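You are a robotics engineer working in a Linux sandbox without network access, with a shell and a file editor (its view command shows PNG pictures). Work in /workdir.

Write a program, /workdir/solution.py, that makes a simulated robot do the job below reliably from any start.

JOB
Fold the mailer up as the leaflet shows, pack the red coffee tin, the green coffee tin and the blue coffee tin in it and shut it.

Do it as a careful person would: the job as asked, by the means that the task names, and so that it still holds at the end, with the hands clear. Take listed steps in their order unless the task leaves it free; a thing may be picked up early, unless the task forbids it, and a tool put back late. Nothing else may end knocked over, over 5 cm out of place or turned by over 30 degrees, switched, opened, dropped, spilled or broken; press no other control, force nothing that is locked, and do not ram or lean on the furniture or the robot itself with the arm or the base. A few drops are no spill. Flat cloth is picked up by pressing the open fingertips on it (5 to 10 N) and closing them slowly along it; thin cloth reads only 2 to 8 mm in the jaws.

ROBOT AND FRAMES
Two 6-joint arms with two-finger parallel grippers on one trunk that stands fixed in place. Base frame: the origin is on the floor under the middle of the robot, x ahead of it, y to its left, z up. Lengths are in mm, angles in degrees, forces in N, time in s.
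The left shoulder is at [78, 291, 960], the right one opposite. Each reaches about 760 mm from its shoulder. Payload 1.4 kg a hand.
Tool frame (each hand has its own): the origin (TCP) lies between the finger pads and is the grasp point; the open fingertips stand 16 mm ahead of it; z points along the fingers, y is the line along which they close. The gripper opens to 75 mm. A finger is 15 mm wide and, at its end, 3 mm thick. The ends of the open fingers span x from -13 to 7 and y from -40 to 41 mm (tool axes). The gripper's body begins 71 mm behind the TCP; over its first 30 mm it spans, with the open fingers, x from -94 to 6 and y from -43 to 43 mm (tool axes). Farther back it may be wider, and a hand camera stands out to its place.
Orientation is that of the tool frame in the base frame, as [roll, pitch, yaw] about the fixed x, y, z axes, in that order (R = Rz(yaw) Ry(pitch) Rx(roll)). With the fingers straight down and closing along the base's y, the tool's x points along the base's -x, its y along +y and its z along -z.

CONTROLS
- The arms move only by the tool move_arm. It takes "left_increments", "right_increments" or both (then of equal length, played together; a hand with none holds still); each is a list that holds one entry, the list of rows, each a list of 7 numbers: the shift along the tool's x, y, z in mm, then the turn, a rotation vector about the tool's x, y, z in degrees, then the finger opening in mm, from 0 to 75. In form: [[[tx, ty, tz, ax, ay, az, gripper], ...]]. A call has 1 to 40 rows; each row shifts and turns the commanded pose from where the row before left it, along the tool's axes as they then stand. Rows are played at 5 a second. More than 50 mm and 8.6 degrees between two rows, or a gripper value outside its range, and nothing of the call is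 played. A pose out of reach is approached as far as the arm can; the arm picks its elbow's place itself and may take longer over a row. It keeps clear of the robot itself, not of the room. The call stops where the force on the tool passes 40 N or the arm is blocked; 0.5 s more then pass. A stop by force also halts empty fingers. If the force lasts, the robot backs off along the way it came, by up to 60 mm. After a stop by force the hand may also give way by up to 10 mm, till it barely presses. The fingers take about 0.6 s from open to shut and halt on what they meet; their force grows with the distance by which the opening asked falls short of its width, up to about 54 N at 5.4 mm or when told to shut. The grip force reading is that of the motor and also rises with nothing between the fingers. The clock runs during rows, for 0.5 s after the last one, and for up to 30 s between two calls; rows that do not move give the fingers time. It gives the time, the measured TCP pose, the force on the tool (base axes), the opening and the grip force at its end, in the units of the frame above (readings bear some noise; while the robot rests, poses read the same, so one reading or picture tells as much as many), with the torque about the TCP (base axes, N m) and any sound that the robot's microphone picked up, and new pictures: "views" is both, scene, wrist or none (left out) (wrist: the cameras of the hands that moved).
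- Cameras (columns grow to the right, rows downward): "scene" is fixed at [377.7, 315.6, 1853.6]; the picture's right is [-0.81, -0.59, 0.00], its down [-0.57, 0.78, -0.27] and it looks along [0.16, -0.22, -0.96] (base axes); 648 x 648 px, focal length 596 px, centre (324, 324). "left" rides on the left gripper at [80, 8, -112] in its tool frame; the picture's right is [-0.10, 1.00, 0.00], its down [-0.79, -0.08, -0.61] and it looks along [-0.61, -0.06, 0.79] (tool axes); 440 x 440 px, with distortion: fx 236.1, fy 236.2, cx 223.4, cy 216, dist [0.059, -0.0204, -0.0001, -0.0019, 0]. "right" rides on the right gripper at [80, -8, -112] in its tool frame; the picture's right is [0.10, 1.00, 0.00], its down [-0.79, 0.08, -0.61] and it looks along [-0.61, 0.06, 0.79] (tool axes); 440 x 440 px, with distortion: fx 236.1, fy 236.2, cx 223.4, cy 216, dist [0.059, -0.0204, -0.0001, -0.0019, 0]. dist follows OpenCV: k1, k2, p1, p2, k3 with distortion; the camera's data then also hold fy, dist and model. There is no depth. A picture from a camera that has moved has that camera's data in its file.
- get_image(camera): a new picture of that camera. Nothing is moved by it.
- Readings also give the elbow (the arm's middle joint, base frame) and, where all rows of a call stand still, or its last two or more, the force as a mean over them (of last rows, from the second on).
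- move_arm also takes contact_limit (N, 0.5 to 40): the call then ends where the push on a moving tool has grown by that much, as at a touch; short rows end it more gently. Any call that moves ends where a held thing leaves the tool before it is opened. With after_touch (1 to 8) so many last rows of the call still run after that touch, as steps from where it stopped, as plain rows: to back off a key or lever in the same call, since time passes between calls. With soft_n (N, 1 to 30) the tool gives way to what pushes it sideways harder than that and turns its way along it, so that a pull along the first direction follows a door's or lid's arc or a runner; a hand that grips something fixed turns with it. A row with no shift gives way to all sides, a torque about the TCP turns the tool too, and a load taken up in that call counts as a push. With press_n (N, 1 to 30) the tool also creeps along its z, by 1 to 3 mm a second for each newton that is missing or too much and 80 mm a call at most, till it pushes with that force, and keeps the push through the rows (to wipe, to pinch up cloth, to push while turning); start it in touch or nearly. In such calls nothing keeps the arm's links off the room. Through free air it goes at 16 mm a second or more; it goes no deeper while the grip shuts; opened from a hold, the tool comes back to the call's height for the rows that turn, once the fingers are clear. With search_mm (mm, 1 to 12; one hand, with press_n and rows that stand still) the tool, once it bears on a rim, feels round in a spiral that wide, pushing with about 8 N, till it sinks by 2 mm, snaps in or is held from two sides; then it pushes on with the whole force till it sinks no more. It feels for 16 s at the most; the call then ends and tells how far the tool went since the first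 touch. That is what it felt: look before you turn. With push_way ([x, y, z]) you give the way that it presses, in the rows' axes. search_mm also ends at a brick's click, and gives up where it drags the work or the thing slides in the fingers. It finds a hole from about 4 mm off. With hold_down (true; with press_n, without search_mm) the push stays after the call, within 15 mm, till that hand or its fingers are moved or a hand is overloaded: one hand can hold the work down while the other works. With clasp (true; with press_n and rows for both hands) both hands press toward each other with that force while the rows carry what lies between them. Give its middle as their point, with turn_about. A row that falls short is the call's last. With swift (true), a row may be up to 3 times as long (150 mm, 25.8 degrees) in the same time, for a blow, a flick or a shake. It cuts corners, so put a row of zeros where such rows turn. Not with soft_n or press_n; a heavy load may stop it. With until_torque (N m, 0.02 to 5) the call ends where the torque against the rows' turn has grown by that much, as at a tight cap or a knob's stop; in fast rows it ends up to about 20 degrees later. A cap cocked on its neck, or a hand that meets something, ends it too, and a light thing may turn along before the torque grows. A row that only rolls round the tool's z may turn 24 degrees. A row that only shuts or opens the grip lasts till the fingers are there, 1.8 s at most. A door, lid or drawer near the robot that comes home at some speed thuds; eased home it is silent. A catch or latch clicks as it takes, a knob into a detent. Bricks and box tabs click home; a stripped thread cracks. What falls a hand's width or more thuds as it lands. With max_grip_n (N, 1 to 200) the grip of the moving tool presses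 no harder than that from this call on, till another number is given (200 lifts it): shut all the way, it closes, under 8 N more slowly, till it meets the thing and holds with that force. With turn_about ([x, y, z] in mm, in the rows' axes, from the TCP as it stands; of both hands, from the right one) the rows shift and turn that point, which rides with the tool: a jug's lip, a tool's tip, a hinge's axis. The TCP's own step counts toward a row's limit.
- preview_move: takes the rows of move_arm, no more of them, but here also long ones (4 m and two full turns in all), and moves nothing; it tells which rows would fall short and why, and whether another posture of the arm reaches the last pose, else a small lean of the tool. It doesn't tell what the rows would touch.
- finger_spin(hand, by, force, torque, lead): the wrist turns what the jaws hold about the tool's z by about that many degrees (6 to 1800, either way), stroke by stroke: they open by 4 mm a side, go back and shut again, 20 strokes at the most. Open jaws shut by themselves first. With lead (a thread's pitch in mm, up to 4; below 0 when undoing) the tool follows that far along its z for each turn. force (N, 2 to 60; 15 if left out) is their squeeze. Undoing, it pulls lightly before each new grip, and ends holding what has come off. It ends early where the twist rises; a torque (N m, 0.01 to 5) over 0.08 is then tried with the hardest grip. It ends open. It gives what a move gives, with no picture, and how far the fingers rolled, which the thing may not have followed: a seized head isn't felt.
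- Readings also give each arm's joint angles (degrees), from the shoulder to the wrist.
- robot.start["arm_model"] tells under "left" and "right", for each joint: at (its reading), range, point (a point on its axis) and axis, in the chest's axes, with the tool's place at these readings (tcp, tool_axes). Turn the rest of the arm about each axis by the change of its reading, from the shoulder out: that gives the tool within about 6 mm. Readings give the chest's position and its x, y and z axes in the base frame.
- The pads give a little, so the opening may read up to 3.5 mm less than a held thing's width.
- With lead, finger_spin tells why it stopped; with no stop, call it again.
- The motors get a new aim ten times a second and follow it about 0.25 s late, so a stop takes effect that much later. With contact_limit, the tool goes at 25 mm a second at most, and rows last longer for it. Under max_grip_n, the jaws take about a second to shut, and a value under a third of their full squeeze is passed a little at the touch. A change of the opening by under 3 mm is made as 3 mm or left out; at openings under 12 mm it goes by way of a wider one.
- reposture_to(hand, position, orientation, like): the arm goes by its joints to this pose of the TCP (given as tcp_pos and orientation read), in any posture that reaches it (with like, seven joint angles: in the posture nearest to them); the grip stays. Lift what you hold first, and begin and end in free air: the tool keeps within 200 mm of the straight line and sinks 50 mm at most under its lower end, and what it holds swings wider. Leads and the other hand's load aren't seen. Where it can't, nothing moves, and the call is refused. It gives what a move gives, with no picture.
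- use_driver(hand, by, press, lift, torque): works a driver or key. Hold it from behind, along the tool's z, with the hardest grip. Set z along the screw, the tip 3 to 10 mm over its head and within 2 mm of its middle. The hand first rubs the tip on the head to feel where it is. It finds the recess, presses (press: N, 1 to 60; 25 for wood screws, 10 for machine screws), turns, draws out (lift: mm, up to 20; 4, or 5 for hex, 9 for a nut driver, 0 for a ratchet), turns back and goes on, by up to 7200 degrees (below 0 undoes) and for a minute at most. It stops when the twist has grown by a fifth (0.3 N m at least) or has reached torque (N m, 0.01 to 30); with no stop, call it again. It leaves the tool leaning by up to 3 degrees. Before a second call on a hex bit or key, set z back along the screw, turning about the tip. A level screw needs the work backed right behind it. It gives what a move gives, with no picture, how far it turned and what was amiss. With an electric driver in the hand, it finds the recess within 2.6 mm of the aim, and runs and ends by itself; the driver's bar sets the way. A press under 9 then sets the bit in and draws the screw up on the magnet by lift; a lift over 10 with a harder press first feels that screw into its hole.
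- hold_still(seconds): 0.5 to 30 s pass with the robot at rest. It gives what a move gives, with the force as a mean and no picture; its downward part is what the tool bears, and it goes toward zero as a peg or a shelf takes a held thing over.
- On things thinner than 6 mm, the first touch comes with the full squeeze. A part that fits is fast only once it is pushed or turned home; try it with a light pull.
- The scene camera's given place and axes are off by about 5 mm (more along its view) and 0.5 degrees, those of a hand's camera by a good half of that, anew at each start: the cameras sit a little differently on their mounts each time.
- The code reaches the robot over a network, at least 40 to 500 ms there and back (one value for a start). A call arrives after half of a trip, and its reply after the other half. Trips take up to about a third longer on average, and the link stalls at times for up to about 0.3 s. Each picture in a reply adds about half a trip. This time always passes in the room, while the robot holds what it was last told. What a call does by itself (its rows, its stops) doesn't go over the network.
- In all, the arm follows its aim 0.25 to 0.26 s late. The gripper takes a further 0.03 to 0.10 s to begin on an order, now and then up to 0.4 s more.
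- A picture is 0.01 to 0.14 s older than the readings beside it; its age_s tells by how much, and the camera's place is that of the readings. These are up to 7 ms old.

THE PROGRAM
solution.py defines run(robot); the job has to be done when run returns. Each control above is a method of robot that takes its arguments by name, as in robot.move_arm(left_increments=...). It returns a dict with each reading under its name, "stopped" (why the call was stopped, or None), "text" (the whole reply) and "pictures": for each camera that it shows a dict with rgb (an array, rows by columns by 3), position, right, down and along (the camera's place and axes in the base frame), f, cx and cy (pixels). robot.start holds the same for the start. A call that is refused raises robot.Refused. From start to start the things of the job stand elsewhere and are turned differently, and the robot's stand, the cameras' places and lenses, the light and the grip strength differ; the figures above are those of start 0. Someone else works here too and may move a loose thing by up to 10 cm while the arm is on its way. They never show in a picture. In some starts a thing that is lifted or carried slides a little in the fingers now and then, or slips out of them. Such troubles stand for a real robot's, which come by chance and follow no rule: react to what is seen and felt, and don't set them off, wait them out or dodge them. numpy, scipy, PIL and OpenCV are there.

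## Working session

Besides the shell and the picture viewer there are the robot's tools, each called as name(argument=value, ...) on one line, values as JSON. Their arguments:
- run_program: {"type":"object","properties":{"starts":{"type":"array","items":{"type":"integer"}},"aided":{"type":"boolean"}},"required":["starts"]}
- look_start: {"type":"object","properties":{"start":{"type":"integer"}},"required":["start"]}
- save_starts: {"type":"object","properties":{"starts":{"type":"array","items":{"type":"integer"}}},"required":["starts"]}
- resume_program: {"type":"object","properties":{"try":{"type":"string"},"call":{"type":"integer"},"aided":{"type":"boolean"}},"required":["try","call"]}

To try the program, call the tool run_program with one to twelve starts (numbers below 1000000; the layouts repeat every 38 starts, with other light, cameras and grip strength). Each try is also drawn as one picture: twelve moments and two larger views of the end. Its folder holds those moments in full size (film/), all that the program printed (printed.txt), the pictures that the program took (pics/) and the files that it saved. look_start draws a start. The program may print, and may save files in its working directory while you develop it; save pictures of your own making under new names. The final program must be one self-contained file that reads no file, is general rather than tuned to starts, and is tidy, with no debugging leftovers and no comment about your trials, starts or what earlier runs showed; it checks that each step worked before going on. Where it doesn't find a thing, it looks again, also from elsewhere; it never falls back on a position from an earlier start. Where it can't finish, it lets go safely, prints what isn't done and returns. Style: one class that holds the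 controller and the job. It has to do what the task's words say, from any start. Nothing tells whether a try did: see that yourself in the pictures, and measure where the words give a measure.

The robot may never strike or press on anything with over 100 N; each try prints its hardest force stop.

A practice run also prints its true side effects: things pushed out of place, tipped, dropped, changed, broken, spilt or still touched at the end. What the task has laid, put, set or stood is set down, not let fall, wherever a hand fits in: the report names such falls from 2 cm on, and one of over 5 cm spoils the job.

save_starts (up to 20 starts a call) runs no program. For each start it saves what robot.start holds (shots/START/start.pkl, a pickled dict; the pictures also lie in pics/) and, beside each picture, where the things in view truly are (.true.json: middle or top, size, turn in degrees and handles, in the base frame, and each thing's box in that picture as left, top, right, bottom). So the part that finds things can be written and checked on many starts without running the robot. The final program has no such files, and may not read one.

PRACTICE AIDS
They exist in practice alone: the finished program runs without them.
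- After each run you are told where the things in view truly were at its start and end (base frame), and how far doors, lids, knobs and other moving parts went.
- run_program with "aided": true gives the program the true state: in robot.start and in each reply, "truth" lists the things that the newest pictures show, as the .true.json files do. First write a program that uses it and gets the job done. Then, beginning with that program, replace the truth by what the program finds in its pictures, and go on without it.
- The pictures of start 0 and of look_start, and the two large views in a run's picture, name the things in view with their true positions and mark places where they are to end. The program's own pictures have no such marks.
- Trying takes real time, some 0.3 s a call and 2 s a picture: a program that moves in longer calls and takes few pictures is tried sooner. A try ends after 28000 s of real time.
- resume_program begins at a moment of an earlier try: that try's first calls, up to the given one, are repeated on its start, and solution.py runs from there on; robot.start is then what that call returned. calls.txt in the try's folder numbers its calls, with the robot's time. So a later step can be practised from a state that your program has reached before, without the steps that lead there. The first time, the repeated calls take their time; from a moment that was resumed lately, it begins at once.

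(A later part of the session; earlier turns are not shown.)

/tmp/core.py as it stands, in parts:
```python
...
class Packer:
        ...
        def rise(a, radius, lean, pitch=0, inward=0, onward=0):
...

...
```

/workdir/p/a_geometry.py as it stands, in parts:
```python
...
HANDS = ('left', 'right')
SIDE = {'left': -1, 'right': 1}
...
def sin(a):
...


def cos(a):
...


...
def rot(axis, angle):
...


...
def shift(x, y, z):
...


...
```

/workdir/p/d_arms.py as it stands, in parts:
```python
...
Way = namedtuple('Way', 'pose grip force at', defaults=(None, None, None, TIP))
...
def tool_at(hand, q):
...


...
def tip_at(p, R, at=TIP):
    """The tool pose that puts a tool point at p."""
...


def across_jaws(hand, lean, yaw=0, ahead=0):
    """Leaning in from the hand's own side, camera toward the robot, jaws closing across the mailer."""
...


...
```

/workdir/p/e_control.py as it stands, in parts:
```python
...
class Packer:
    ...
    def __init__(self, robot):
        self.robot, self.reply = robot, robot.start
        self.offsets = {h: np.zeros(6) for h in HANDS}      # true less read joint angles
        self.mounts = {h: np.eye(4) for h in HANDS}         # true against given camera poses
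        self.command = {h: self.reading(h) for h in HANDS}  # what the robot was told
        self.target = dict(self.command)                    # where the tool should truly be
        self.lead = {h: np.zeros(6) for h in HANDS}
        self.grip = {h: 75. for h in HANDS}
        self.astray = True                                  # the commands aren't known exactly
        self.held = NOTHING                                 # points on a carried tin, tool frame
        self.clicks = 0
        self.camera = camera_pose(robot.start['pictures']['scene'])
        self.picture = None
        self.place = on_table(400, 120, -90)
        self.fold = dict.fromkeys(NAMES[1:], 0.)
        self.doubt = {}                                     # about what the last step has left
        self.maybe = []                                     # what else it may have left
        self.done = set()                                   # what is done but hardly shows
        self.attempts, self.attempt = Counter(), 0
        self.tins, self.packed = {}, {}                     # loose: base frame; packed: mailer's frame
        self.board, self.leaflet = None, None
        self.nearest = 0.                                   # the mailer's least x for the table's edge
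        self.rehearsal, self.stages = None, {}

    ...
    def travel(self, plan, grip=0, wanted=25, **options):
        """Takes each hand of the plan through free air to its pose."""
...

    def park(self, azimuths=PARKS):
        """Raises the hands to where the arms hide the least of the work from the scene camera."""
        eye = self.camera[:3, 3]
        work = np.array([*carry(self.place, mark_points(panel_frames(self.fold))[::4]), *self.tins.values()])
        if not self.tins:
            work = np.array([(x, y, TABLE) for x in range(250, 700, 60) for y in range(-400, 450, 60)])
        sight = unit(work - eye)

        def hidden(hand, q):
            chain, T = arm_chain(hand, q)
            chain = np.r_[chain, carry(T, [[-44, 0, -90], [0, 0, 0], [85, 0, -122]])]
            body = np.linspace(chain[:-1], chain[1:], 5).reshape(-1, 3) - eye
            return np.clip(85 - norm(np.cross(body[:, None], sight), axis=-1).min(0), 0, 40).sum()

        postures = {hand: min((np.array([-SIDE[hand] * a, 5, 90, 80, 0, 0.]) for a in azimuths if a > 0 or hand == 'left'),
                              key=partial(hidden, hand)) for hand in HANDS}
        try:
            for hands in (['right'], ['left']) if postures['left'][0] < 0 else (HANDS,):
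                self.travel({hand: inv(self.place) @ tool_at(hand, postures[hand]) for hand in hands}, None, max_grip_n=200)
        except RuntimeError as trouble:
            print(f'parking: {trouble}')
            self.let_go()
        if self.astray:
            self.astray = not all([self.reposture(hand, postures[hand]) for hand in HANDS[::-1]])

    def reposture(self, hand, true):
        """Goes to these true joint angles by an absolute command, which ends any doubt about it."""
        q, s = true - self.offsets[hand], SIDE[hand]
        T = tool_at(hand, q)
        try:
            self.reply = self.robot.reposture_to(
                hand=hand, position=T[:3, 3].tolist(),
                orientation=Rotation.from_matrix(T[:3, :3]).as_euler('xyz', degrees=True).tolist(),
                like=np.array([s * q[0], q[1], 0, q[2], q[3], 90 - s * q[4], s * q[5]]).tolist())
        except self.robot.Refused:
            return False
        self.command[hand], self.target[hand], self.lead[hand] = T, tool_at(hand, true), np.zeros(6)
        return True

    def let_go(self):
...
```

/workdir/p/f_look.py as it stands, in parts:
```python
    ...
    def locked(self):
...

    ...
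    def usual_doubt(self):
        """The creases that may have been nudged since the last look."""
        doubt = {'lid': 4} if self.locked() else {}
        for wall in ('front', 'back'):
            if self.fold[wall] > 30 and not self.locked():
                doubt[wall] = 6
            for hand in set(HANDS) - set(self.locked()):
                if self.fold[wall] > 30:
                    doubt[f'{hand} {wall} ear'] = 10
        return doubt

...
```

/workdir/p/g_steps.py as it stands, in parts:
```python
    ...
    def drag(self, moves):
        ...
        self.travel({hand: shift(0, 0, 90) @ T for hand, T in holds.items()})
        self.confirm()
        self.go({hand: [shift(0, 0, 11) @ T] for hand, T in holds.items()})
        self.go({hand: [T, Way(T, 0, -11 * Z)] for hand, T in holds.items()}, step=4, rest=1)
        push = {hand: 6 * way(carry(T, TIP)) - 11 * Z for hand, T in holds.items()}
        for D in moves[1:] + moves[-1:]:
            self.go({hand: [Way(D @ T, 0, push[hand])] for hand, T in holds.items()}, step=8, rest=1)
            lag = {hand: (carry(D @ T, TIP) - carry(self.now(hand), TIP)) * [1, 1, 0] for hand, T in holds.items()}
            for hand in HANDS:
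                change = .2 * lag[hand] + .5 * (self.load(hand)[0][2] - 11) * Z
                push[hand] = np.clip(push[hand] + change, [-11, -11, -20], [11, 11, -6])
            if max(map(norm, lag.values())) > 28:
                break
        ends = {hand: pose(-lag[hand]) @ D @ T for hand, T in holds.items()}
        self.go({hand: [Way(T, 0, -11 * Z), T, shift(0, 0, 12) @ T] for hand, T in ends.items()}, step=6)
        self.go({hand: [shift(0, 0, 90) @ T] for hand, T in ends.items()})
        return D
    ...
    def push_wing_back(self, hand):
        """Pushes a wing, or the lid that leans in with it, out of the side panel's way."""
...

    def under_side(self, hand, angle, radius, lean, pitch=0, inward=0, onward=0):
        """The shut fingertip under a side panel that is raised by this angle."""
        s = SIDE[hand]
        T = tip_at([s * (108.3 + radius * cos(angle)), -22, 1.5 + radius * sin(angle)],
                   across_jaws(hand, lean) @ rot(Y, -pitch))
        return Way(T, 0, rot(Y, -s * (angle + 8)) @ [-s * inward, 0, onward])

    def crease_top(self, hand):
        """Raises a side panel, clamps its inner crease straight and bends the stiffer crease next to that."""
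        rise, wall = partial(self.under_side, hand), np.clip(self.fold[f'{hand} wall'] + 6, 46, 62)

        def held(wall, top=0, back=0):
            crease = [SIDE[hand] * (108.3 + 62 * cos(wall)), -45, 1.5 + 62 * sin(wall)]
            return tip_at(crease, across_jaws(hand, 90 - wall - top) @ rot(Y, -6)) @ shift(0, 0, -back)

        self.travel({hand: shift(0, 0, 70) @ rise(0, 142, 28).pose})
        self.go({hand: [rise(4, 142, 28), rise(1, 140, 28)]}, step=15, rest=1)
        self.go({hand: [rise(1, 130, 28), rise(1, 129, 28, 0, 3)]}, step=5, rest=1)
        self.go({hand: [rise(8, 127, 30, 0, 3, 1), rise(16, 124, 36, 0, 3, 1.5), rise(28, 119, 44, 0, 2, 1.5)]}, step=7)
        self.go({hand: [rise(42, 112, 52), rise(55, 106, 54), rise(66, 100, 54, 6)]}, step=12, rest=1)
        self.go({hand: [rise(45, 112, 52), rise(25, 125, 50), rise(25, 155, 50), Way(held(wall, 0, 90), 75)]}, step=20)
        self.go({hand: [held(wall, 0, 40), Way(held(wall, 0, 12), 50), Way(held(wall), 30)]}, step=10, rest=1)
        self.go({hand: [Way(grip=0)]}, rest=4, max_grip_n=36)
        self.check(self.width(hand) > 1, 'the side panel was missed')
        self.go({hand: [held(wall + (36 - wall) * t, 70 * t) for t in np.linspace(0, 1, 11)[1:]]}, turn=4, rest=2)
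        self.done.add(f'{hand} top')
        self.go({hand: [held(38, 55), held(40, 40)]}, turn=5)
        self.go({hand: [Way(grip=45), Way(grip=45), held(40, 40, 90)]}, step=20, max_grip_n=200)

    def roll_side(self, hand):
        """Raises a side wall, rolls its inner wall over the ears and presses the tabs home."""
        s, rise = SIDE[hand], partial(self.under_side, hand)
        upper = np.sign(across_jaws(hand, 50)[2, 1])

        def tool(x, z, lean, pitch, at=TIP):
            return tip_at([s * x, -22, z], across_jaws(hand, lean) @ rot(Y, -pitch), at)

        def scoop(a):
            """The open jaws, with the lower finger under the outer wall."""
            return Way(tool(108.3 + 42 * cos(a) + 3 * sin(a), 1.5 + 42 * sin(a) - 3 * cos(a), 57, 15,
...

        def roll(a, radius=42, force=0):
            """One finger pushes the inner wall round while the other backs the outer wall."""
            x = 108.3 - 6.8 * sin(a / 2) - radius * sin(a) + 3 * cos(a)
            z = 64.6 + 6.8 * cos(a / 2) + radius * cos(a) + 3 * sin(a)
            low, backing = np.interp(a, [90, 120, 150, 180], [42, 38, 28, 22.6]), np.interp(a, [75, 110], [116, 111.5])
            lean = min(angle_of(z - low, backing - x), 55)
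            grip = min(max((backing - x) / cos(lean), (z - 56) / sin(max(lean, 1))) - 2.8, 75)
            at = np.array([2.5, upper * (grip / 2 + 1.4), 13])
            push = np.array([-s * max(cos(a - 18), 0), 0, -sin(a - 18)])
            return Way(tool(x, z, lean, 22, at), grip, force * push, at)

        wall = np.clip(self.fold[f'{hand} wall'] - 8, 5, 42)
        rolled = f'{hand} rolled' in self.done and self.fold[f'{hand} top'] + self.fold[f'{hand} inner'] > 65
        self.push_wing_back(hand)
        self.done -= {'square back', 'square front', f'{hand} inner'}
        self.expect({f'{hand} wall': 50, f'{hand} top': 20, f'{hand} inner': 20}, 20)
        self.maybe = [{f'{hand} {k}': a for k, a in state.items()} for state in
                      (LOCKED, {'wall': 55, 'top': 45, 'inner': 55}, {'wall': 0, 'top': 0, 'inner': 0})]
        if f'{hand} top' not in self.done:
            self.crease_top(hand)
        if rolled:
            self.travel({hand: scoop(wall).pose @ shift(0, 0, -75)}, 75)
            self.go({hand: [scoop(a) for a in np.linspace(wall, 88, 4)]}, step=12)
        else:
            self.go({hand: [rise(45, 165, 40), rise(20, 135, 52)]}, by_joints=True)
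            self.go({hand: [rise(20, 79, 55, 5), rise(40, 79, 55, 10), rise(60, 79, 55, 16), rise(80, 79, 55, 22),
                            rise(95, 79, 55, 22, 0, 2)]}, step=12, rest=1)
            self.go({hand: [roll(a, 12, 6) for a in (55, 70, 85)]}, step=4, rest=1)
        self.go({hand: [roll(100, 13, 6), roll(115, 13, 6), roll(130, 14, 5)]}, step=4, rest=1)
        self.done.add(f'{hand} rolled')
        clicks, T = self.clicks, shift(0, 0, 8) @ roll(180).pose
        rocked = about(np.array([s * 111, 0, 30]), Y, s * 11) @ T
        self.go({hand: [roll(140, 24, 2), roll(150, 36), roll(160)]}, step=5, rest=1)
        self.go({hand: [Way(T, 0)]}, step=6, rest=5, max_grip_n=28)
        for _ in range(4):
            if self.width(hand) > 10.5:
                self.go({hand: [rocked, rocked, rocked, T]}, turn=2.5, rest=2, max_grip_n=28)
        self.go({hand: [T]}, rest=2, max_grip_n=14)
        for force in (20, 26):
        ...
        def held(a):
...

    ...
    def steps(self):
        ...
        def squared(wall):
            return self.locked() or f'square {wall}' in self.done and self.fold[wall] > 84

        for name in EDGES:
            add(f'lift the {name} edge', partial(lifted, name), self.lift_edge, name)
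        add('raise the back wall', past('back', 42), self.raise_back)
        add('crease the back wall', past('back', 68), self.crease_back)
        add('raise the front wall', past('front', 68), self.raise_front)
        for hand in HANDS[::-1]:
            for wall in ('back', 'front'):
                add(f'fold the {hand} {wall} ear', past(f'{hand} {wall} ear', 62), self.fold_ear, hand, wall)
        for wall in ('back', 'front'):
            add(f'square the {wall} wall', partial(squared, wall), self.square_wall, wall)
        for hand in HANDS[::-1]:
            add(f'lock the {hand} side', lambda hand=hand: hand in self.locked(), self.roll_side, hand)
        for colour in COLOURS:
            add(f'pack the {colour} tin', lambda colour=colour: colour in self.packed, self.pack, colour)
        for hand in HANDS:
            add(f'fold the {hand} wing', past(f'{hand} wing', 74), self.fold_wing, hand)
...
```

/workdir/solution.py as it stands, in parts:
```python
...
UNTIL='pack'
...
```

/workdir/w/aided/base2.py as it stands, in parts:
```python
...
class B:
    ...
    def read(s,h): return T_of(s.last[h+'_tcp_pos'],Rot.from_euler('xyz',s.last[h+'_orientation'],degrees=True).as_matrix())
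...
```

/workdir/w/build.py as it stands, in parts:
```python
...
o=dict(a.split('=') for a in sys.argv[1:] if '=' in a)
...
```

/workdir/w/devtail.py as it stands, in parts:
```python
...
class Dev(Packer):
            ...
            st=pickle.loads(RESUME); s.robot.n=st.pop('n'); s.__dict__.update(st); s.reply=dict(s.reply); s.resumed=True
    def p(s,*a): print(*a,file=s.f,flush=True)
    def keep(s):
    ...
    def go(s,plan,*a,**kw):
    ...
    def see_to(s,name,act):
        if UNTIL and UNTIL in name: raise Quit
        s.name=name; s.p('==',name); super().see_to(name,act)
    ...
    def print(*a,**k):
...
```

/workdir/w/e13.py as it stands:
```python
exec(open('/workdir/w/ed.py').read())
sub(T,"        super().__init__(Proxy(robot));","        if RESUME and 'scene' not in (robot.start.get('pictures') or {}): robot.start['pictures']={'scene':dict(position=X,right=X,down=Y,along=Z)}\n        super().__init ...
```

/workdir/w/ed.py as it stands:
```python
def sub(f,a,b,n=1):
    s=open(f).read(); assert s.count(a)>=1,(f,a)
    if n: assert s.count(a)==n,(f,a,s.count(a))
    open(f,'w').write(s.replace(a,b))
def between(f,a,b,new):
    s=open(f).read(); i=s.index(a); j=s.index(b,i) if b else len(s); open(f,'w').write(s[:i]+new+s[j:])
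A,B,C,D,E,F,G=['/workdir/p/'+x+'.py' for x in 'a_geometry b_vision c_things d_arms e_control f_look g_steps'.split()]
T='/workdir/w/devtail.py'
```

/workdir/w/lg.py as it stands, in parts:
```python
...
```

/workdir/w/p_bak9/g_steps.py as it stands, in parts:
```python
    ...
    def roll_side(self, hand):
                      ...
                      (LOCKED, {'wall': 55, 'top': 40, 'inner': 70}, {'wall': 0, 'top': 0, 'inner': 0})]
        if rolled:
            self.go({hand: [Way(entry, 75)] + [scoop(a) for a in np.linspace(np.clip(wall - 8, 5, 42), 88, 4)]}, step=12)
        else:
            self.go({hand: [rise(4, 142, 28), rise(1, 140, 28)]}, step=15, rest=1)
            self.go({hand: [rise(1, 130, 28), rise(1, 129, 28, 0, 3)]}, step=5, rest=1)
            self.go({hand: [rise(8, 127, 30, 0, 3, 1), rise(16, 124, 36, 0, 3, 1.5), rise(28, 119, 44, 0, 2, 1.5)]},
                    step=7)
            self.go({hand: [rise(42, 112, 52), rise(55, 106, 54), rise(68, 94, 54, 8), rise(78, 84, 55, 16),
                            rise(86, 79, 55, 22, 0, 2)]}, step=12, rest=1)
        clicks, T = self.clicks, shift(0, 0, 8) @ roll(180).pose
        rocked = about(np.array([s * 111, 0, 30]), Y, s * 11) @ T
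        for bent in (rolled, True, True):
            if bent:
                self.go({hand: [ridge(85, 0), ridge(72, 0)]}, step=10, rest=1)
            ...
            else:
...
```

resume_program(try="054_start12", call=284, aided=true)

```text
start 12: the program ran to its end; ended at 2647 s after 451 calls; force stops 6, the hardest at 42 N; side effects: none; picture: runs/056_start12/film.png
truly, at the start (base frame, mm): mailer middle [311.0, 134.0, 741.0], turned -116.0 degrees; coffee tin middle [443.0, -227.0, 768.0], turned 83.0 degrees; mailer inside top [314.0, 132.0, 743.0], turned -116.0 degrees; coffee tin middle [538.0, -223.0, 768.0], turned 92.0 degrees; coffee tin middle [633.0, -220.0, 768.0], turned 101.0 degrees; mailer back wall middle [399.0, 91.0, 741.0], turned to -0.0 degrees (shut 90.0, open 0.0); mailer right outer wall middle [250.0, 8.0, 741.0], turned to 0.0 degrees (shut 90.0, open 0.0); mailer front wall middle [223.0, 177.0, 741.0], turned to 0.0 degrees (shut 90.0, open 0.0); mailer right back ear middle [339.0, -30.0, 741.0], turned to 0.0 degrees (shut 90.0, open 0.0); mailer right wall top middle [234.0, -23.0, 741.0], turned to 0.0 degrees (shut 90.0, open 0.0); mailer left outer wall middle [372.0, 260.0, 741.0], turned to 0.0 degrees (shut 90.0, open 0.0); mailer lid middle [486.0, 49.0, 741.0], turned to 0.0 degrees (shut 90.0, open 0.0); mailer left back ear middle [457.0, 213.0, 741.0], turned to 0.0 degrees (shut 90.0, open 0.0); mailer right inner wall middle [220.0, -54.0, 741.0], turned to 0.0 degrees (shut 90.0, open 0.0); mailer left front ear middle [283.0, 297.0, 741.0], turned to -0.0 degrees (shut 90.0, open 0.0); mailer right lid wing middle [435.0, -60.0, 741.0], turned to 0.0 degrees (shut 90.0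, open 0.0)
truly, at the end (base frame, mm): mailer middle [378.0, 163.0, 741.0], turned -91.0 degrees; coffee tin middle [443.0, -227.0, 768.0], turned 83.0 degrees; mailer inside top [382.0, 163.0, 743.0], turned -91.0 degrees; coffee tin middle [538.0, -223.0, 768.0], turned 92.0 degrees; mailer left lid wing middle [437.0, 281.0, 871.0], turned to 23.9 degrees (shut 90.0, open 0.0); mailer left inner wall middle [382.0, 371.0, 751.0], turned to 15.9 degrees (shut 90.0, open 0.0); mailer left front ear middle [343.0, 272.0, 772.0], turned to 83.4 degrees (shut 90.0, open 0.0); mailer left wall top middle [381.0, 338.0, 742.0], turned to -0.0 degrees (shut 90.0, open 0.0); mailer left outer wall middle [381.0, 303.0, 742.0], turned to 0.5 degrees (shut 90.0, open 0.0); mailer tuck flap middle [445.0, 162.0, 962.0], turned to 0.1 degrees (shut 90.0, open 0.0); mailer left back ear middle [417.0, 271.0, 772.0], turned to 83.8 degrees (shut 90.0, open 0.0); mailer lid middle [444.0, 162.0, 869.0], turned to -0.3 degrees (shut 90.0, open 0.0); mailer front wall middle [311.0, 165.0, 773.0], turned to 89.9 degrees (shut 90.0, open 0.0)
truly, parts that move: mailer back wall turns from 90 (shut) to 0 (open) degrees: -0 at the start, -0 to 92 on the way, 90.1 at the end; mailer right outer wall turns from 90 (shut) to 0 (open) degrees: 0 at the start, 0 to 56.9 on the way, 14.4 at the end; mailer front wall turns from 90 (shut) to 0 (open) degrees: 0 at the start, 0 to 91.6 on the way, 89.9 at the end; mailer right back ear turns from 90 (shut) to 0 (open) degrees: 0 at the start, 0 to 135.9 on the way, 88.9 at the end; mailer right wall top turns from 90 (shut) to 0 (open) degrees: 0 at the start, 0 to 16.2 on the way, 4.2 at the end; mailer left outer wall turns from 90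 (shut) to 0 (open) degrees: 0 at the start, 0 to 0.7 on the way, 0.5 at the end; mailer lid turns from 90 (shut) to 0 (open) degrees: 0 at the start, -1 to 0.4 on the way, -0.3 at the end; mailer left back ear turns from 90 (shut) to 0 (open) degrees: 0 at the start, 0 to 84.5 on the way, 83.8 at the end
Stopped: could not fold the right back ear. Not done: fold the right back ear, square the
```

```bash
cd /workdir; python3 w/lg.py 056 12 284 345 170
```

```text
 287 slide:14 l [48 -63 58] e [3 3 13] F [0 1 0] w30 | @-1,0,0
 288 slide:15 l [47 -63 58] e [2 4 13] F [0 0 0] w3 | @0,2,1
 289 slide:16 l [22 -63 57] e [7 4 12] F [3 1 2] w3 | @-22,3,-1 FW=89
 290 slide:18 l [17 -65 115] e [2 3 10] F [0 0 -2] w30 | @-22,3,-1
# 294 look t=940 [373 136 -84] moved [4.4 2.8 0.8] agree 0.84/189 | WRONG RFE:81/86 cpu 4
 298 pin:5 l [-49 7 25] e [1 2 11] F [-1 0 1] w0
 299 pin:6 l [-57 -7 5] e [-7 -12 2] F [1 3 13] w0 | @-1,0,0
 300 push_wing_back:9 r [139 58 136] e [-1 1 1] F [0 -4 0] w0 | @-1,0,0 BW=86
 301 push_wing_back:10 r [159 6 134] e [-1 1 0] F [-1 3 0] w0 | @-1,0,0
 303 crease_top:9 r [247 -22 6] e [-1 0 2] F [0 0 0] w0 | @-1,0,0
 304 crease_top:10 r [233 -20 7] e [-4 2 3] F [2 -2 1] w0 | @-1,0,0
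 305 crease_top:11 r [211 -20 59] e [-2 2 2] F [0 0 0] w0 | @-1,0,0 RIW=27 ROW=16 RWT=7
 306 crease_top:12 r [150 -21 92] e [1 1 -1] F [1 2 -1] w0 | @-1,0,0 RIW=29 ROW=53
 307 crease_top:13 r [192 -53 128] e [-1 2 1] F [-1 3 0] w75 | @-1,0,0 RIW=18 RWT=1
 308 crease_top:14 r [142 -46 54] e [-1 -1 2] F [2 -2 0] w30 | @-1,0,0 ROW=23
 309 crease_top:15 r [142 -45 54] e [-1 0 2] F [0 0 0] w0 | @-1,0,0
 !! check: the side panel was missed
 310 let_go:13 l [-53 5 69] e [1 3 10] F [1 1 -1] w0 | @-1,-2,0
 311 let_go:13 r [169 -49 146] e [-1 0 0] F [0 0 -1] w0 | @-1,-2,0
# 315 look t=1034 [370 136 -84] moved [-0.9 -3.0 0.3] agree 0.79/215 0.83/198 0.75/199 0.83/223 | @0,1,0 WRONG ROW:31/23 RIW:-1/18 cpu 29
== square the back wall
 319 pin:5 l [-49 7 24] e [1 2 10] F [0 0 3] w0 | @0,1,0
 320 pin:6 l [-56 -6 6] e [-6 -11 3] F [2 1 12] w0 | @0,1,0
 321 square_wall:10 r [205 0 110] e [0 0 0] F [0 3 -1] w0 | BW=92
# 327 look t=1084 [371 136 -84] moved [0.1 0.4 -0.2] agree 0.78/163 | WRONG ROW:31/23 RIW:-1/18 cpu 5
== square the front wall
 331 pin:5 l [-50 7 24] e [0 2 10] F [1 0 1] w0
 332 pin:6 l [-55 -4 6] e [-5 -9 3] F [1 1 12] w0
 333 square_wall:10 r [65 -96 100] e [0 0 0] F [0 0 -3] w0 | FW=91
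# 339 look t=1134 [371 137 -84] moved [-0.2 0.0 0.1] agree 0.81/165 | WRONG ROW:31/22 RIW:-1/18 cpu 5
== lock the right side
 343 pin:5 l [-50 7 23] e [0 2 9] F [0 0 2] w0
 344 pin:6 l [-56 -4 4] e [-6 -9 1] F [1 2 15] w0
 345 push_wing_back:9 r [140 56 136] e [0 -1 1] F [0 -4 0] w0 | BW=86
```

```bash
cd /workdir; grep -h "pin:5\|slide:14" runs/054_start12/log.txt | cut -c1-70; sed -n 275,292p runs/054_start12/calls.txt | cut -c1-150; grep -h "pin:5" runs/054_start{3,7,13}/log.txt | awk '{print $3,$10}' | tr '\n' ' '; cat w/build.py
```

```text
 132 pin:5 r [75 -25 14] e [0.3 0.3 0.2] F [0.4 -0.5 1.8] w0  | @0,0,0
 150 pin:5 r [145 -35 15] e [1.5 0.1 1.2] F [-0.6 -1.3 1.3] w0  | @0,-
 187 pin:5 l [-55 23 20] e [0.3 0.7 5.9] F [0.1 0.4 1.6] w0  | @-0,-0,
 205 pin:5 l [-39 6.9 21] e [0.7 1.9 6.9] F [-0.7 -1.7 1.8] w0  | @-0,
 218 pin:5 l [-38 6.1 22] e [1.8 1.1 8.2] F [0.1 -0.8 1.2] w0  | @-0,0
 231 pin:5 r [40 6.1 16] e [0.3 1.1 1.6] F [2.8 -3.2 1.7] w0  | @0,0,-
 244 pin:5 r [39 5.7 16] e [-0.8 0.7 2.2] F [2.6 -2.9 1.5] w0  | @1,1,
 256 slide:14 l [46 -64 54] e [1.4 2.9 9.2] F [-1.0 -1.4 1.0] w30  | @
 266 pin:5 l [-48 6.3 24] e [1.9 1.3 10] F [0.3 -0.8 2.0] w0  | @0,1,-
 277 pin:5 l [-49 6.9 25] e [0.8 1.9 11] F [0.2 -0.8 1.9] w0  | @-0,0,
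 287 slide:14 l [47 -63 57] e [2.0 3.2 12] F [-0.6 0.8 -0.1] w30  | @-
 297 pin:5 l [-48 7.0 25] e [1.8 2.0 11] F [0.3 0.3 1.2] w0  | @0,0,0
 351 slide:14 l [-44 -68 45] e [0.7 -1.7 0.0] F [-0.8 -0.7 0.0] w30  |
 361 pin:5 l [-51 6.3 16] e [-0.6 1.3 1.8] F [-0.7 -1.1 2.0] w0  | @-0
 372 pin:5 l [-50 5.3 17] e [0.4 0.3 2.7] F [-0.3 -0.5 1.8] w0  | @-0,
275 875.7 s move_arm
276 876.0 s get_image
277 878.2 s move_arm
278 882.6 s move_arm
279 886.6 s move_arm
280 889.6 s move_arm
281 892.3 s move_arm
282 898.4 s move_arm
283 898.6 s get_image
284 906.3 s move_arm
285 913.6 s move_arm
286 914.0 s get_image
287 916.5 s move_arm
288 919.6 s move_arm
289 921.8 s move_arm
290 924.2 s move_arm
291 926.4 s move_arm
292 926.7 s get_image
r -0.8] r 1.2] l -1.8] l 0.8] l 1.0] l -0.2] r 2.3] r 1.1] l -1.4] l 0.2] l -0.4] r 1.6] r 0.6] l -0.6] l 0.5] l 0.2] r -1.0] r 3.1] l -1.1] l -1.7] l -1.2] l -1.8] r -0.2] r 2.3] l -1.4] l -0.5] l -1.6] l 1.0] l -0.7] l -0.3] r 1.7] r 0.3] l -0.8] l 0.5] l 2.4] r 1.1] r 2.2] l 0.8] l 0.6] l -0.7] l 0.2] r 0.0] r 0.4] l -1.3] l -1.9] l 0.1] r -1.6] r 0.1] l -0.6] l -0.4] l -0.9] """build.py [final] [until=..] [watch=a,b] [shots=1] [resume=try@call]"""
import sys,glob,pickle
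o=dict(a.split('=') for a in sys.argv[1:] if '=' in a)
src=''.join(open(f).read() for f in sorted(glob.glob('/workdir/p/[a-g]_*.py')))
if 'final' not in sys.argv:
    res=None
    if 'resume' in o:
        t,c=o['resume'].split('@'); res=pickle.load(open(glob.glob(f'/workdir/runs/{t}*/states.pkl')[0],'rb'))[int(c)]
    src+=f"\nRESUME={res!r}\nUNTIL={o.get('until')!r}\nWATCH={o.get('watch','').split(',')!r}\nSHOTS={int(o.get('shots',1))}\n"+open('/workdir/w/devtail.py').read()
compile(src,'solution.py','exec'); open('/workdir/solution.py','w').write(src)
```

```bash
cd /workdir; python3 w/lg.py 056 12 345 400 150
```

```text
 345 push_wing_back:9 r [140 56 136] e [0 -1 1] F [0 -4 0] w0 | BW=86
 346 push_wing_back:10 r [160 6 136] e [0 1 1] F [-1 3 -1] w0
 348 crease_top:9 r [247 -22 6] e [-1 0 2] F [0 -2 1] w0
 349 crease_top:10 r [231 -23 8] e [-7 -1 5] F [0 1 0] w0
 350 crease_top:11 r [210 -22 61] e [-4 0 4] F [0 2 -1] w0 | ROW=26
 351 crease_top:12 r [151 -22 92] e [2 0 -1] F [0 2 -1] w0 | RIW=24 ROW=56 RWT=6
 352 crease_top:13 r [194 -54 128] e [1 0 1] F [1 1 -2] w75 | RIW=18 RWT=1
 353 crease_top:14 r [143 -46 55] e [0 -1 2] F [1 -2 1] w30 | ROW=26
 354 crease_top:15 r [143 -46 55] e [0 -1 2] F [0 0 0] w0
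 !! check: the side panel was missed
 355 let_go:13 l [-52 8 67] e [0 2 8] F [0 2 -1] w0 | @-1,-3,1
 356 let_go:13 r [171 -51 146] e [0 0 0] F [-1 0 -2] w0 | @-1,-3,1
# 360 look t=1228 [367 137 -84] moved [-0.9 -3.0 0.3] agree 0.82/216 0.82/204 0.83/217 0.86/226 | @-1,0,1 WRONG ROW:33/25 RIW:-3/18 cpu 29
== square the back wall
 364 pin:5 l [-50 6 22] e [0 1 8] F [-1 1 2] w0 | @-1,0,1
 365 pin:6 l [-54 -2 6] e [-4 -7 3] F [2 2 9] w0 | @-1,-1,1
 366 square_wall:10 r [205 0 110] e [0 0 0] F [1 3 -2] w0 | @-1,-2,0 BW=92
# 372 look t=1278 [366 137 -85] moved [-0.3 -1.9 -0.8] agree 0.76/158 | WRONG ROW:33/25 RIW:-3/17 cpu 5
== square the front wall
 376 pin:5 l [-51 8 22] e [-1 3 8] F [0 -1 1] w0
 377 pin:6 l [-54 -1 5] e [-4 -6 2] F [0 2 12] w0
 378 square_wall:10 r [66 -96 101] e [1 0 1] F [1 1 -1] w0
# 384 look t=1328 [366 137 -84] moved [0.1 0.4 0.1] agree 0.77/165 | @0,1,0 WRONG ROW:33/25 RIW:-3/17 cpu 5
== lock the right side
 388 pin:5 l [-50 6 21] e [0 1 8] F [0 -1 1] w0 | @0,1,0
 389 pin:6 l [-54 -2 4] e [-4 -7 1] F [0 2 17] w0 | @0,1,0
 390 push_wing_back:9 r [140 57 136] e [0 0 2] F [0 -3 0] w0 | @0,1,0 BW=86
 391 push_wing_back:10 r [160 5 135] e [0 0 0] F [0 2 0] w0 | @0,1,0
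 393 crease_top:9 r [248 -23 7] e [0 -1 3] F [0 -1 1] w0 | @-1,0,0
 394 crease_top:10 r [230 -21 9] e [-7 1 5] F [0 0 1] w0 | @-1,0,0
 395 crease_top:11 r [209 -23 61] e [-4 -1 4] F [0 0 -2] w0 | @-1,0,0
 396 crease_top:12 r [151 -23 92] e [2 -2 -1] F [2 1 -1] w0 | @-1,0,0 RIW=22 ROW=56 RWT=5
 397 crease_top:13 r [193 -55 128] e [0 -1 1] F [-1 3 0] w75 | @-1,0,0 RIW=18 RWT=1
 398 crease_top:14 r [143 -47 55] e [0 -2 2] F [1 -2 1] w30 | @-1,0,0 ROW=27
 399 crease_top:15 r [144 -46 55] e [1 -1 2] F [0 0 0] w0 | @-1,0,0
 !! check: the side panel was missed
 400 let_go:13 l [-51 9 62] e [0 2 4] F [0 1 -2] w0 | @-2,-1,0
```

```bash
cd /workdir; python3 w/sum.py 056; python3 w/lg.py 056 12 400 800 170 | grep "look\|==\|!! check" | cut -c1-190 | head -50
```

```text
12 : lock right@0>[370,140,-85] !side panel was missed; lock right@339* !side panel was missed; square back@360*; square front@372*; lock right@384* !side panel was missed; square back@405*; square front@417*; lock right@429* !side panel was missed; square back@450*; square front@462*; lock right@474* !1 (left): 40 N ; square back@497*; square front@509*; lock right@521*; square back@561* >[350,120,-85]; right back ear@583>[400,140,-85]; right back ear@607* >[400,140,-85] !15 (left): 40 N ; right back ear@632* >[400,140,-85] !4 (left): 40 N ; right back ear@658* >[400,140,-85] !15 (left): 42 N ; right back ear@683* >[400,140,-85] !14 (left): 41 N ; right back ear@708* >[400,140,-85] !15 (left): 40 N ; right back ear@733*; STOPPED: COULD NOT FOLD THE RIGHT BACK EAR. N (735)
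# 405 look t=1419 [365 137 -84] moved [-0.3 -1.2 0.2] agree 0.82/215 0.84/198 0.82/227 0.86/225 | @-1,0,0 WRONG ROW:35/27 RIW:8/18 cpu 27
== square the back wall
# 417 look t=1469 [364 137 -85] moved [0.3 -1.2 -1.0] agree 0.71/155 | @-1,0,0 WRONG ROW:35/26 RIW:8/17 RFE:79/86 cpu 4
== square the front wall
# 429 look t=1518 [364 137 -85] moved [-0.1 0.4 0.1] agree 0.72/154 | @-1,1,0 WRONG ROW:35/26 RIW:8/17 RFE:77/86 cpu 4
== lock the right side
 !! check: the side panel was missed
# 450 look t=1608 [363 138 -85] moved [-1.2 -1.3 0.3] agree 0.83/220 0.80/211 0.81/232 0.83/240 | @-1,0,0 WRONG RBE:83/89 RWT:13/1 RIW:3/46 cpu 26
== square the back wall
# 462 look t=1658 [362 138 -85] moved [-0.1 -0.5 -0.2] agree 0.64/163 | @0,1,0 WRONG RBE:83/89 RWT:13/1 RIW:3/46 cpu 5
== square the front wall
# 474 look t=1708 [363 138 -85] moved [0.1 0.5 0.0] agree 0.67/167 | @-1,0,0 WRONG RBE:83/89 RWT:13/1 RIW:3/46 cpu 4
== lock the right side
 !! check: stopped in row 1 (left hand): the force on the tool passed its limit at 40 N
# 497 look t=1800 [363 163 -87] moved [-25 3.0 -1.9] agree 0.80/256 0.86/220 0.79/260 0.82/253 | @0,0,1 WRONG RBE:83/88 ROW:20/14 RWT:-6/1 cpu 28
== square the back wall
# 509 look t=1850 [363 163 -87] moved [-0.1 0.1 -0.2] agree 0.69/184 | @0,1,0 WRONG RBE:83/88 ROW:20/14 RWT:-6/1 cpu 5
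== square the front wall
# 521 look t=1900 [364 163 -87] moved [0.4 0.3 0.0] agree 0.71/183 | @-1,1,0 WRONG RBE:83/88 ROW:20/14 RWT:-6/1 cpu 4
== lock the right side
# 561 look t=2039 [374 184 -89] moved [-21 12 -2.0] agree 0.77/222 0.77/218 0.78/232 0.72/215 | WRONG RBE:81/89 RWT:44/7 RIW:54/92 cpu 23
== square the back wall
# 571 look t=2072 [351 122 -85] moved [-1.8 1.5 0.3] agree 0.83/207 | @0,0,1 WRONG RBE:66/89 RWT:44/4 RIW:54/92 cpu 4
# 583 look t=2123 [351 122 -85] moved [0.0 0.0 -0.1] agree 0.55/121 | @0,0,1 WRONG RBE:56/89 RWT:44/4 RIW:54/92 cpu 4
== fold the right back ear
# 593 look t=2156 [398 139 -85] moved [0.4 -1.7 0.4] agree 0.83/197 | WRONG RBE:56/89 RWT:44/4 RIW:54/92 cpu 3
# 607 look t=2210 [390 140 -92] moved [-0.9 -8.4 -7.5] agree 0.79/222 | @-1,1,0 WRONG RBE:58/89 RWT:44/2 RIW:54/87 cpu 5
== fold the right back ear
# 617 look t=2244 [398 139 -86] moved [0.9 -2.2 -0.6] agree 0.83/249 | @-1,1,0 WRONG RBE:62/89 RWT:44/2 RIW:54/87 cpu 4
 !! check: stopped in row 15 (left hand): the force on the tool passed its limit at 40 N
# 632 look t=2298 [385 148 -93] moved [-10 -12 -7.1] agree 0.79/200 | @-1,0,0 WRONG RBE:54/89 RWT:44/4 RIW:54/92 cpu 5
== fold the right back ear
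# 642 look t=2331 [400 141 -85] moved [-0.6 -0.4 0.0] agree 0.86/216 | WRONG RBE:54/89 RWT:44/4 RIW:54/92 cpu 4
 !! check: stopped in row 4 (left hand): the force on the tool passed its limit at 40 N
# 658 look t=2386 [385 153 -92] moved [-13 -13 -7.0] agree 0.84/236 | @-1,1,0 WRONG RBE:60/89 RWT:44/4 RIW:54/92 cpu 5
== fold the right back ear
# 668 look t=2420 [400 142 -85] moved [-2.5 -0.2 0.1] agree 0.84/236 | @-1,0,0 WRONG RBE:64/89 RWT:44/4 RIW:54/92 cpu 4
 !! check: stopped in row 15 (left hand): the force on the tool passed its limit at 42 N
# 683 look t=2472 [387 150 -92] moved [-9.1 -12 -6.9] agree 0.83/212 | @-1,0,0 WRONG RBE:52/89 RWT:44/4 RIW:54/92 cpu 5
== fold the right back ear
# 693 look t=2505 [400 141 -85] moved [-1.4 0.5 0.2] agree 0.87/217 | @-1,1,0 WRONG RBE:55/89 RWT:44/4 RIW:54/92 cpu 3
 !! check: stopped in row 14 (left hand): the force on the tool passed its limit at 41 N
# 708 look t=2557 [382 155 -93] moved [-15 -17 -8.7] agree 0.79/195 | @-1,0,0 WRONG RBE:49/89 RWT:44/4 RIW:54/92 cpu 5
== fold the right back ear
# 718 look t=2591 [398 142 -85] moved [-2.5 -1.3 0.2] agree 0.86/215 | @-1,0,0 WRONG RBE:56/89 RWT:44/4 RIW:54/92 cpu 3
 !! check: stopped in row 15 (left hand): the force on the tool passed its limit at 40 N
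# 733 look t=2643 [382 155 -92] moved [-14 -16 -7.6] agree 0.77/192 | @-1,1,0 WRONG RBE:49/89 RWT:44/4 RIW:54/92 cpu 4
== fold the right back ear
```

```bash
cd /workdir; cat > w/e14.py <<'EOF'
exec(open('/workdir/w/ed.py').read())
sub(G,"        rise, wall = partial(self.under_side, hand), np.clip(self.fold[f'{hand} wall'] + 6, 46, 62)\n","        rise = partial(self.under_side, hand)\n")
between(G,"        self.go({hand: [rise(42, 112, 52), rise(55, 106, 54), rise(66","        self.go({hand: [Way(grip=0)]}, rest=4, max_grip_n=36)",'''        self.go({hand: [rise(42, 112, 52), rise(55, 106, 54), rise(68, 94, 54, 8), rise(78, 84, 55, 16),
                        rise(88, 79, 55, 22)]}, step=12, rest=1)
        self.go({hand: [rise(60, 95, 54, 10), rise(30, 115, 52), rise(30, 155, 48), Way(held(47, 0, 90), 75)]}, step=20)
        self.go({hand: [held(47, 0, 40), Way(held(47, 0, 12), 50), Way(held(47), 30)]}, step=10, rest=1)
''')
sub(G,"[held(wall + (36 - wall) * t, 70 * t) for t","[held(47 - 11 * t, 70 * t) for t")
sub(F,"                if self.fold[wall] > 30:\n                    doubt[f'{hand} {wall} ear'] = 10","                if self.fold[wall] > 30 and f'{hand} raised' not in self.done:\n                    doubt[f'{hand} {wall} ear'] = 10")
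sub(F,"for hand in set(HANDS) - set(self.locked()):","for hand in HANDS:")
sub(G,"        self.done -= {'square back', 'square front', f'{hand} inner'}\n","        self.done = self.done - {'square back', 'square front', f'{hand} inner'} | {f'{hand} raised'}\n")
# always end a parking with an absolute command
sub(E,"        self.astray = True                                  # the commands aren't known exactly\n","")
sub(E,"                self.astray = True\n","")
sub(E,'''        if self.astray:
            self.astray = not all([self.reposture(hand, postures[hand]) for hand in HANDS[::-1]])
''','''        for hand in HANDS[::-1]:
            self.reposture(hand, postures[hand])
''')
sub(E,'''        except self.robot.Refused:
            return False
        self.command[hand], self.target[hand], self.lead[hand] = T, tool_at(hand, true), np.zeros(6)
        return True
''','''        except self.robot.Refused as trouble:
            print(f'parking: {trouble}')
        else:
            self.command[hand], self.target[hand], self.lead[hand] = T, tool_at(hand, true), np.zeros(6)
''')
sub(E,"which ends any doubt about it.","which ends the drift of the increments.")
sub(T,"        if UNTIL and UNTIL in name: raise Quit","        if UNTIL and UNTIL in name or sum(s.attempts.values())-len(s.attempts)-s.spent>=RETRIES: raise Quit")
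sub(T,"    def p(s,*a)","        s.spent=sum(s.attempts.values())-len(s.attempts)\n    def p(s,*a)")
sub('/workdir/w/build.py',"\\nSHOTS=","\\nRETRIES={int(o.get('retries',99))}\\nSHOTS=")
EOF
python3 w/e14.py; python3 w/build.py until="pack" retries=1 watch=crease_top,roll_side,push_wing_back resume=054_start12@284
```

```text
(no output)
```

resume_program(try="054_start12", call=284, aided=true)

```text
start 12: the program ran to its end; ended at 1163 s after 85 calls; force stops 1, the hardest at 40 N; side effects: none; picture: runs/057_start12/film.png
truly, at the start (base frame, mm): mailer middle [311.0, 134.0, 741.0], turned -116.0 degrees; coffee tin middle [443.0, -227.0, 768.0], turned 83.0 degrees; mailer inside top [314.0, 132.0, 743.0], turned -116.0 degrees; coffee tin middle [538.0, -223.0, 768.0], turned 92.0 degrees; coffee tin middle [633.0, -220.0, 768.0], turned 101.0 degrees; mailer back wall middle [399.0, 91.0, 741.0], turned to -0.0 degrees (shut 90.0, open 0.0); mailer right outer wall middle [250.0, 8.0, 741.0], turned to 0.0 degrees (shut 90.0, open 0.0); mailer front wall middle [223.0, 177.0, 741.0], turned to 0.0 degrees (shut 90.0, open 0.0); mailer right back ear middle [339.0, -30.0, 741.0], turned to 0.0 degrees (shut 90.0, open 0.0); mailer right wall top middle [234.0, -23.0, 741.0], turned to 0.0 degrees (shut 90.0, open 0.0); mailer left outer wall middle [372.0, 260.0, 741.0], turned to 0.0 degrees (shut 90.0, open 0.0); mailer lid middle [486.0, 49.0, 741.0], turned to 0.0 degrees (shut 90.0, open 0.0); mailer left back ear middle [457.0, 213.0, 741.0], turned to 0.0 degrees (shut 90.0, open 0.0); mailer right inner wall middle [220.0, -54.0, 741.0], turned to 0.0 degrees (shut 90.0, open 0.0); mailer left front ear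 middle [283.0, 297.0, 741.0], turned to -0.0 degrees (shut 90.0, open 0.0); mailer right lid wing middle [435.0, -60.0, 741.0], turned to 0.0 degrees (shut 90.0, open 0.0)
truly, at the end (base frame, mm): mailer middle [348.0, 131.0, 741.0], turned -83.0 degrees; coffee tin middle [443.0, -227.0, 768.0], turned 83.0 degrees; mailer inside top [352.0, 131.0, 743.0], turned -83.0 degrees; coffee tin middle [633.0, -220.0, 768.0], turned 101.0 degrees; mailer left lid wing middle [387.0, 254.0, 871.0], turned to 24.1 degrees (shut 90.0, open 0.0); mailer left inner wall middle [324.0, 337.0, 750.0], turned to 15.9 degrees (shut 90.0, open 0.0); mailer left wall top middle [328.0, 304.0, 742.0], turned to 0.0 degrees (shut 90.0, open 0.0); mailer left front ear middle [299.0, 234.0, 772.0], turned to 83.9 degrees (shut 90.0, open 0.0); mailer left outer wall middle [332.0, 270.0, 742.0], turned to 0.1 degrees (shut 90.0, open 0.0); mailer left back ear middle [371.0, 242.0, 771.0], turned to 84.3 degrees (shut 90.0, open 0.0); mailer tuck flap middle [407.0, 137.0, 962.0], turned to 0.1 degrees (shut 90.0, open 0.0); mailer lid middle [410.0, 138.0, 869.0], turned to -0.2 degrees (shut 90.0, open 0.0); mailer front wall middle [282.0, 123.0, 773.0], turned to 88.9 degrees (shut 90.0, open 0.0)
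truly, parts that move: mailer back wall turns from 90 (shut) to 0 (open) degrees: -0 at the start, -0 to 92 on the way, 92 at the end; mailer right outer wall turns from 90 (shut) to 0 (open) degrees: 0 at the start, 0 to 90.5 on the way, 49.7 at the end; mailer front wall turns from 90 (shut) to 0 (open) degrees: 0 at the start, 0 to 91.6 on the way, 88.9 at the end; mailer right back ear turns from 90 (shut) to 0 (open) degrees: 0 at the start, 0 to 101.3 on the way, 88.8 at the end; mailer right wall top turns from 90 (shut) to 0 (open) degrees: 0 at the start, -1.6 to 99.4 on the way, 57.5 at the end; mailer left outer wall turns from 90 (shut) to 0 (open) degrees: 0 at the start, 0 to 0.1 on the way, 0.1 at the end; mailer lid turns from 90 (shut) to 0 (open) degrees: 0 at the start, -0.4 to 0 on the way, -0.2 at the end; mailer left back ear turns from 90 (shut) to 0 (open) degrees: 0 at the start, 0 to 84.5 on the way, 84.3 at the end
```

```bash
cd /workdir; python3 w/lg.py 057 12 294 420 150
```

```text
# 298 look t=943 [373 137 -84] moved [3.1 2.7 1.0] agree 0.83/180 |  cpu 3
 302 pin:5 l [-51 4 13] e [-1 -1 -1] F [1 0 3] w0
 303 pin:6 l [-52 2 1] e [-2 -4 -2] F [1 1 21] w0
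 304 push_wing_back:9 r [140 56 136] e [0 -1 1] F [1 -2 0] w0 | BW=87
 305 push_wing_back:10 r [160 5 134] e [0 0 -1] F [-1 5 0] w0
 307 crease_top:9 r [249 -22 5] e [0 0 1] F [0 0 1] w0
 308 crease_top:10 r [236 -22 5] e [-2 0 2] F [3 -3 0] w0
 309 crease_top:11 r [212 -20 58] e [-1 2 0] F [-1 3 -1] w0 | RIW=28 ROW=15 RWT=7
 310 crease_top:12 r [113 -23 80] e [2 -1 -1] F [1 1 -1] w0 | RFE=89 RIW=21 ROW=85 RWT=4
 311 crease_top:14 r [213 -55 113] e [2 -1 1] F [0 2 -1] w75 | RIW=18 ROW=40 RWT=1
 312 crease_top:15 r [151 -47 48] e [1 -2 1] F [1 -1 1] w30 | RFE=86
 313 crease_top:16 r [152 -46 47] e [1 -1 0] F [1 -1 0] w2 | RIW=4 ROW=45 RWT=-2
 314 crease_top:18 r [157 -47 42] e [-1 -2 4] F [-1 2 4] w3 | RIW=12 ROW=36 RWT=60
 315 crease_top:20 r [158 -45 41] e [2 0 0] F [-1 2 0] w3 | RIW=5 RWT=40
 316 crease_top:21 r [172 -55 130] e [1 -1 0] F [-2 4 1] w45 | RIW=12 RWT=29
 317 roll_side:37 r [236 -24 49] e [1 -2 1] F [0 -2 2] w0
 318 roll_side:38 r [103 -24 81] e [2 -2 1] F [1 -1 2] w0 | RFE=89 RIW=15 ROW=86
 319 roll_side:40 r [80 -24 101] e [-12 -2 27] F [0 -2 13] w34 | RBE=100 RIW=23 RWT=87
 320 roll_side:41 r [75 -26 94] e [-15 -4 33] F [7 -5 21] w30 | BW=90 RBE=101 RFE=92 RIW=16 ROW=90 RWT=98
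 321 roll_side:45 r [57 -13 41] e [-27 9 14] F [-2 -2 8] w24 | RBE=94 RIW=57
 322 roll_side:46 r [85 -14 36] e [-20 8 6] F [-3 0 1] w0 | RBE=91 RFE=90 RIW=62
 323 roll_side:50 r [86 -14 36] e [-19 8 6] F [-2 0 1] w0
 324 roll_side:53 r [82 -17 28] e [-23 5 -2] F [-7 3 10] w0 | RBE=90
 325 roll_side:53 r [81 -20 24] e [-24 2 -5] F [-9 4 13] w0
 326 roll_side:54 r [82 -20 30] e [-23 2 4] F [-7 2 -2] w0 | @1,0,0
 327 roll_side:59 r [40 -18 83] e [-21 4 19] F [-7 2 1] w54 | @4,0,1 RIW=51 ROW=88 RWT=89
 328 roll_side:60 r [56 -17 75] e [-30 5 23] F [-8 -1 3] w74 | @4,0,1 RIW=49
 !! check: stopped in row 3 (left hand): the force on the tool passed its limit at 40 N
 329 roll_side:62 r [81 -26 87] e [0 0 0] F [4 -5 5] w75 | @2,3,2 RFE=92 RIW=37 ROW=61 RWT=77
 330 let_go:13 l [-50 6 52] e [-6 -10 -10] F [0 -1 1] w0 | @-9,9,3 RBE=99 RFE=97
 331 let_go:13 r [79 -32 169] e [-10 5 -7] F [0 -1 -2] w75 | @-30,16,4 RFE=86 RIW=35 RWT=58
# 339 look t=1074 [386 168 -81] moved [-29 16 3.4] agree 0.80/185 0.83/184 0.83/186 0.80/184 | @-1,0,1 WRONG RBE:86/99 ROW:56/63 RWT:43/58 RIW:41/35 c
== square the back wall
 station [350 120 -85]
 342 slide:14 l [-45 -67 46] e [0 -1 1] F [0 -1 0] w30 | @-1,0,1
 343 slide:15 l [-45 -67 45] e [0 -1 0] F [0 0 0] w3 | @0,0,1
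 344 slide:16 l [-11 -104 45] e [-2 2 0] F [1 2 0] w3 | @38,-40,-3 BW=88
 345 slide:18 l [-10 -105 105] e [-1 0 0] F [0 0 -1] w30 | @38,-41,-3
# 353 look t=1109 [352 124 -85] moved [-3.6 1.9 0.5] agree 0.77/189 | WRONG ROW:56/63 RWT:43/58 RIW:41/35 cpu 2
 357 pin:5 l [-50 5 15] e [0 0 1] F [0 0 2] w0
 358 pin:6 l [-51 4 4] e [-1 -1 0] F [-1 -1 21] w0
 359 square_wall:10 r [206 -1 109] e [1 -1 -1] F [2 4 -2] w0 | BW=92
# 369 look t=1162 [351 123 -85] moved [0.4 -0.1 -0.2] agree 0.53/112 | @-1,0,1 WRONG ROW:56/50 RWT:43/58 RIW:41/35 cpu 2
# end 369 square the back wall
```

```bash
cd /workdir; cat > w/e15.py <<'EOF'
exec(open('/workdir/w/ed.py').read())
between(G,"    def under_side(self","    def crease_top(self","")
sub(G,"        rise = partial(self.under_side, hand)\n",'''        s = SIDE[hand]

        def rise(a, radius, lean, pitch=0, inward=0, onward=0):
            T = tip_at([s * (108.3 + radius * cos(a)), -22, 1.5 + radius * sin(a)], across_jaws(hand, lean) @ rot(Y, -pitch))
            return Way(T, 0, rot(Y, -s * (a + 8)) @ [-s * inward, 0, onward])
''')
sub(G,"crease = [SIDE[hand] * (108.3 + 62","crease = [s * (108.3 + 62")
sub(G,"held(40, 40, 90)]}","held(40, 40, 95)]}")
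between(G,"        s, rise = SIDE[hand], partial","        def roll(a","""        s, upper = SIDE[hand], np.sign(across_jaws(hand, 50)[2, 1])

        def tool(x, z, lean, pitch, grip, force=np.zeros(3)):
            at = np.array([2.5, upper * (grip / 2 + 1.4), 13])
            return Way(tip_at([s * x, -22, z], across_jaws(hand, lean) @ rot(Y, -pitch), at), grip, force, at)

        def rise(a, grip=50):
            \"\"\"The upper finger behind the inner wall's crease, and the lower one under the outer wall.\"\"\"
            return tool(108.3 + 79 * cos(a), 1.5 + 79 * sin(a), 55, np.interp(a, [40, 90], [10, 22]), grip)

""")
between(G,"            at = np.array([2.5, upper * (grip / 2 + 1.4), 13])\n            push","        self.push_wing_back(hand)","""            return tool(x, z, lean, 22, grip, force * np.array([-s * max(cos(a - 18), 0), 0, -sin(a - 18)]))

""")
between(G,"        if rolled:\n","        clicks, T = self.clicks","""        self.travel({hand: rise(42).pose @ shift(0, 0, -75)}, 50, 12)
        self.go({hand: [rise(42), rise(55), rise(70), rise(85), rise(93, 40)]}, step=12, rest=1)
        self.go({hand: [roll(a, 13, 4) for a in (55, 70, 85)]}, step=4, rest=1)
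        self.go({hand: [roll(100, 13, 5), roll(115, 13, 5), roll(130, 14, 5)]}, step=4, rest=1)
""")
EOF
python3 w/e15.py; python3 w/build.py until="pack" retries=1 watch=crease_top,roll_side,push_wing_back resume=054_start12@284
```

```text
(no output)
```

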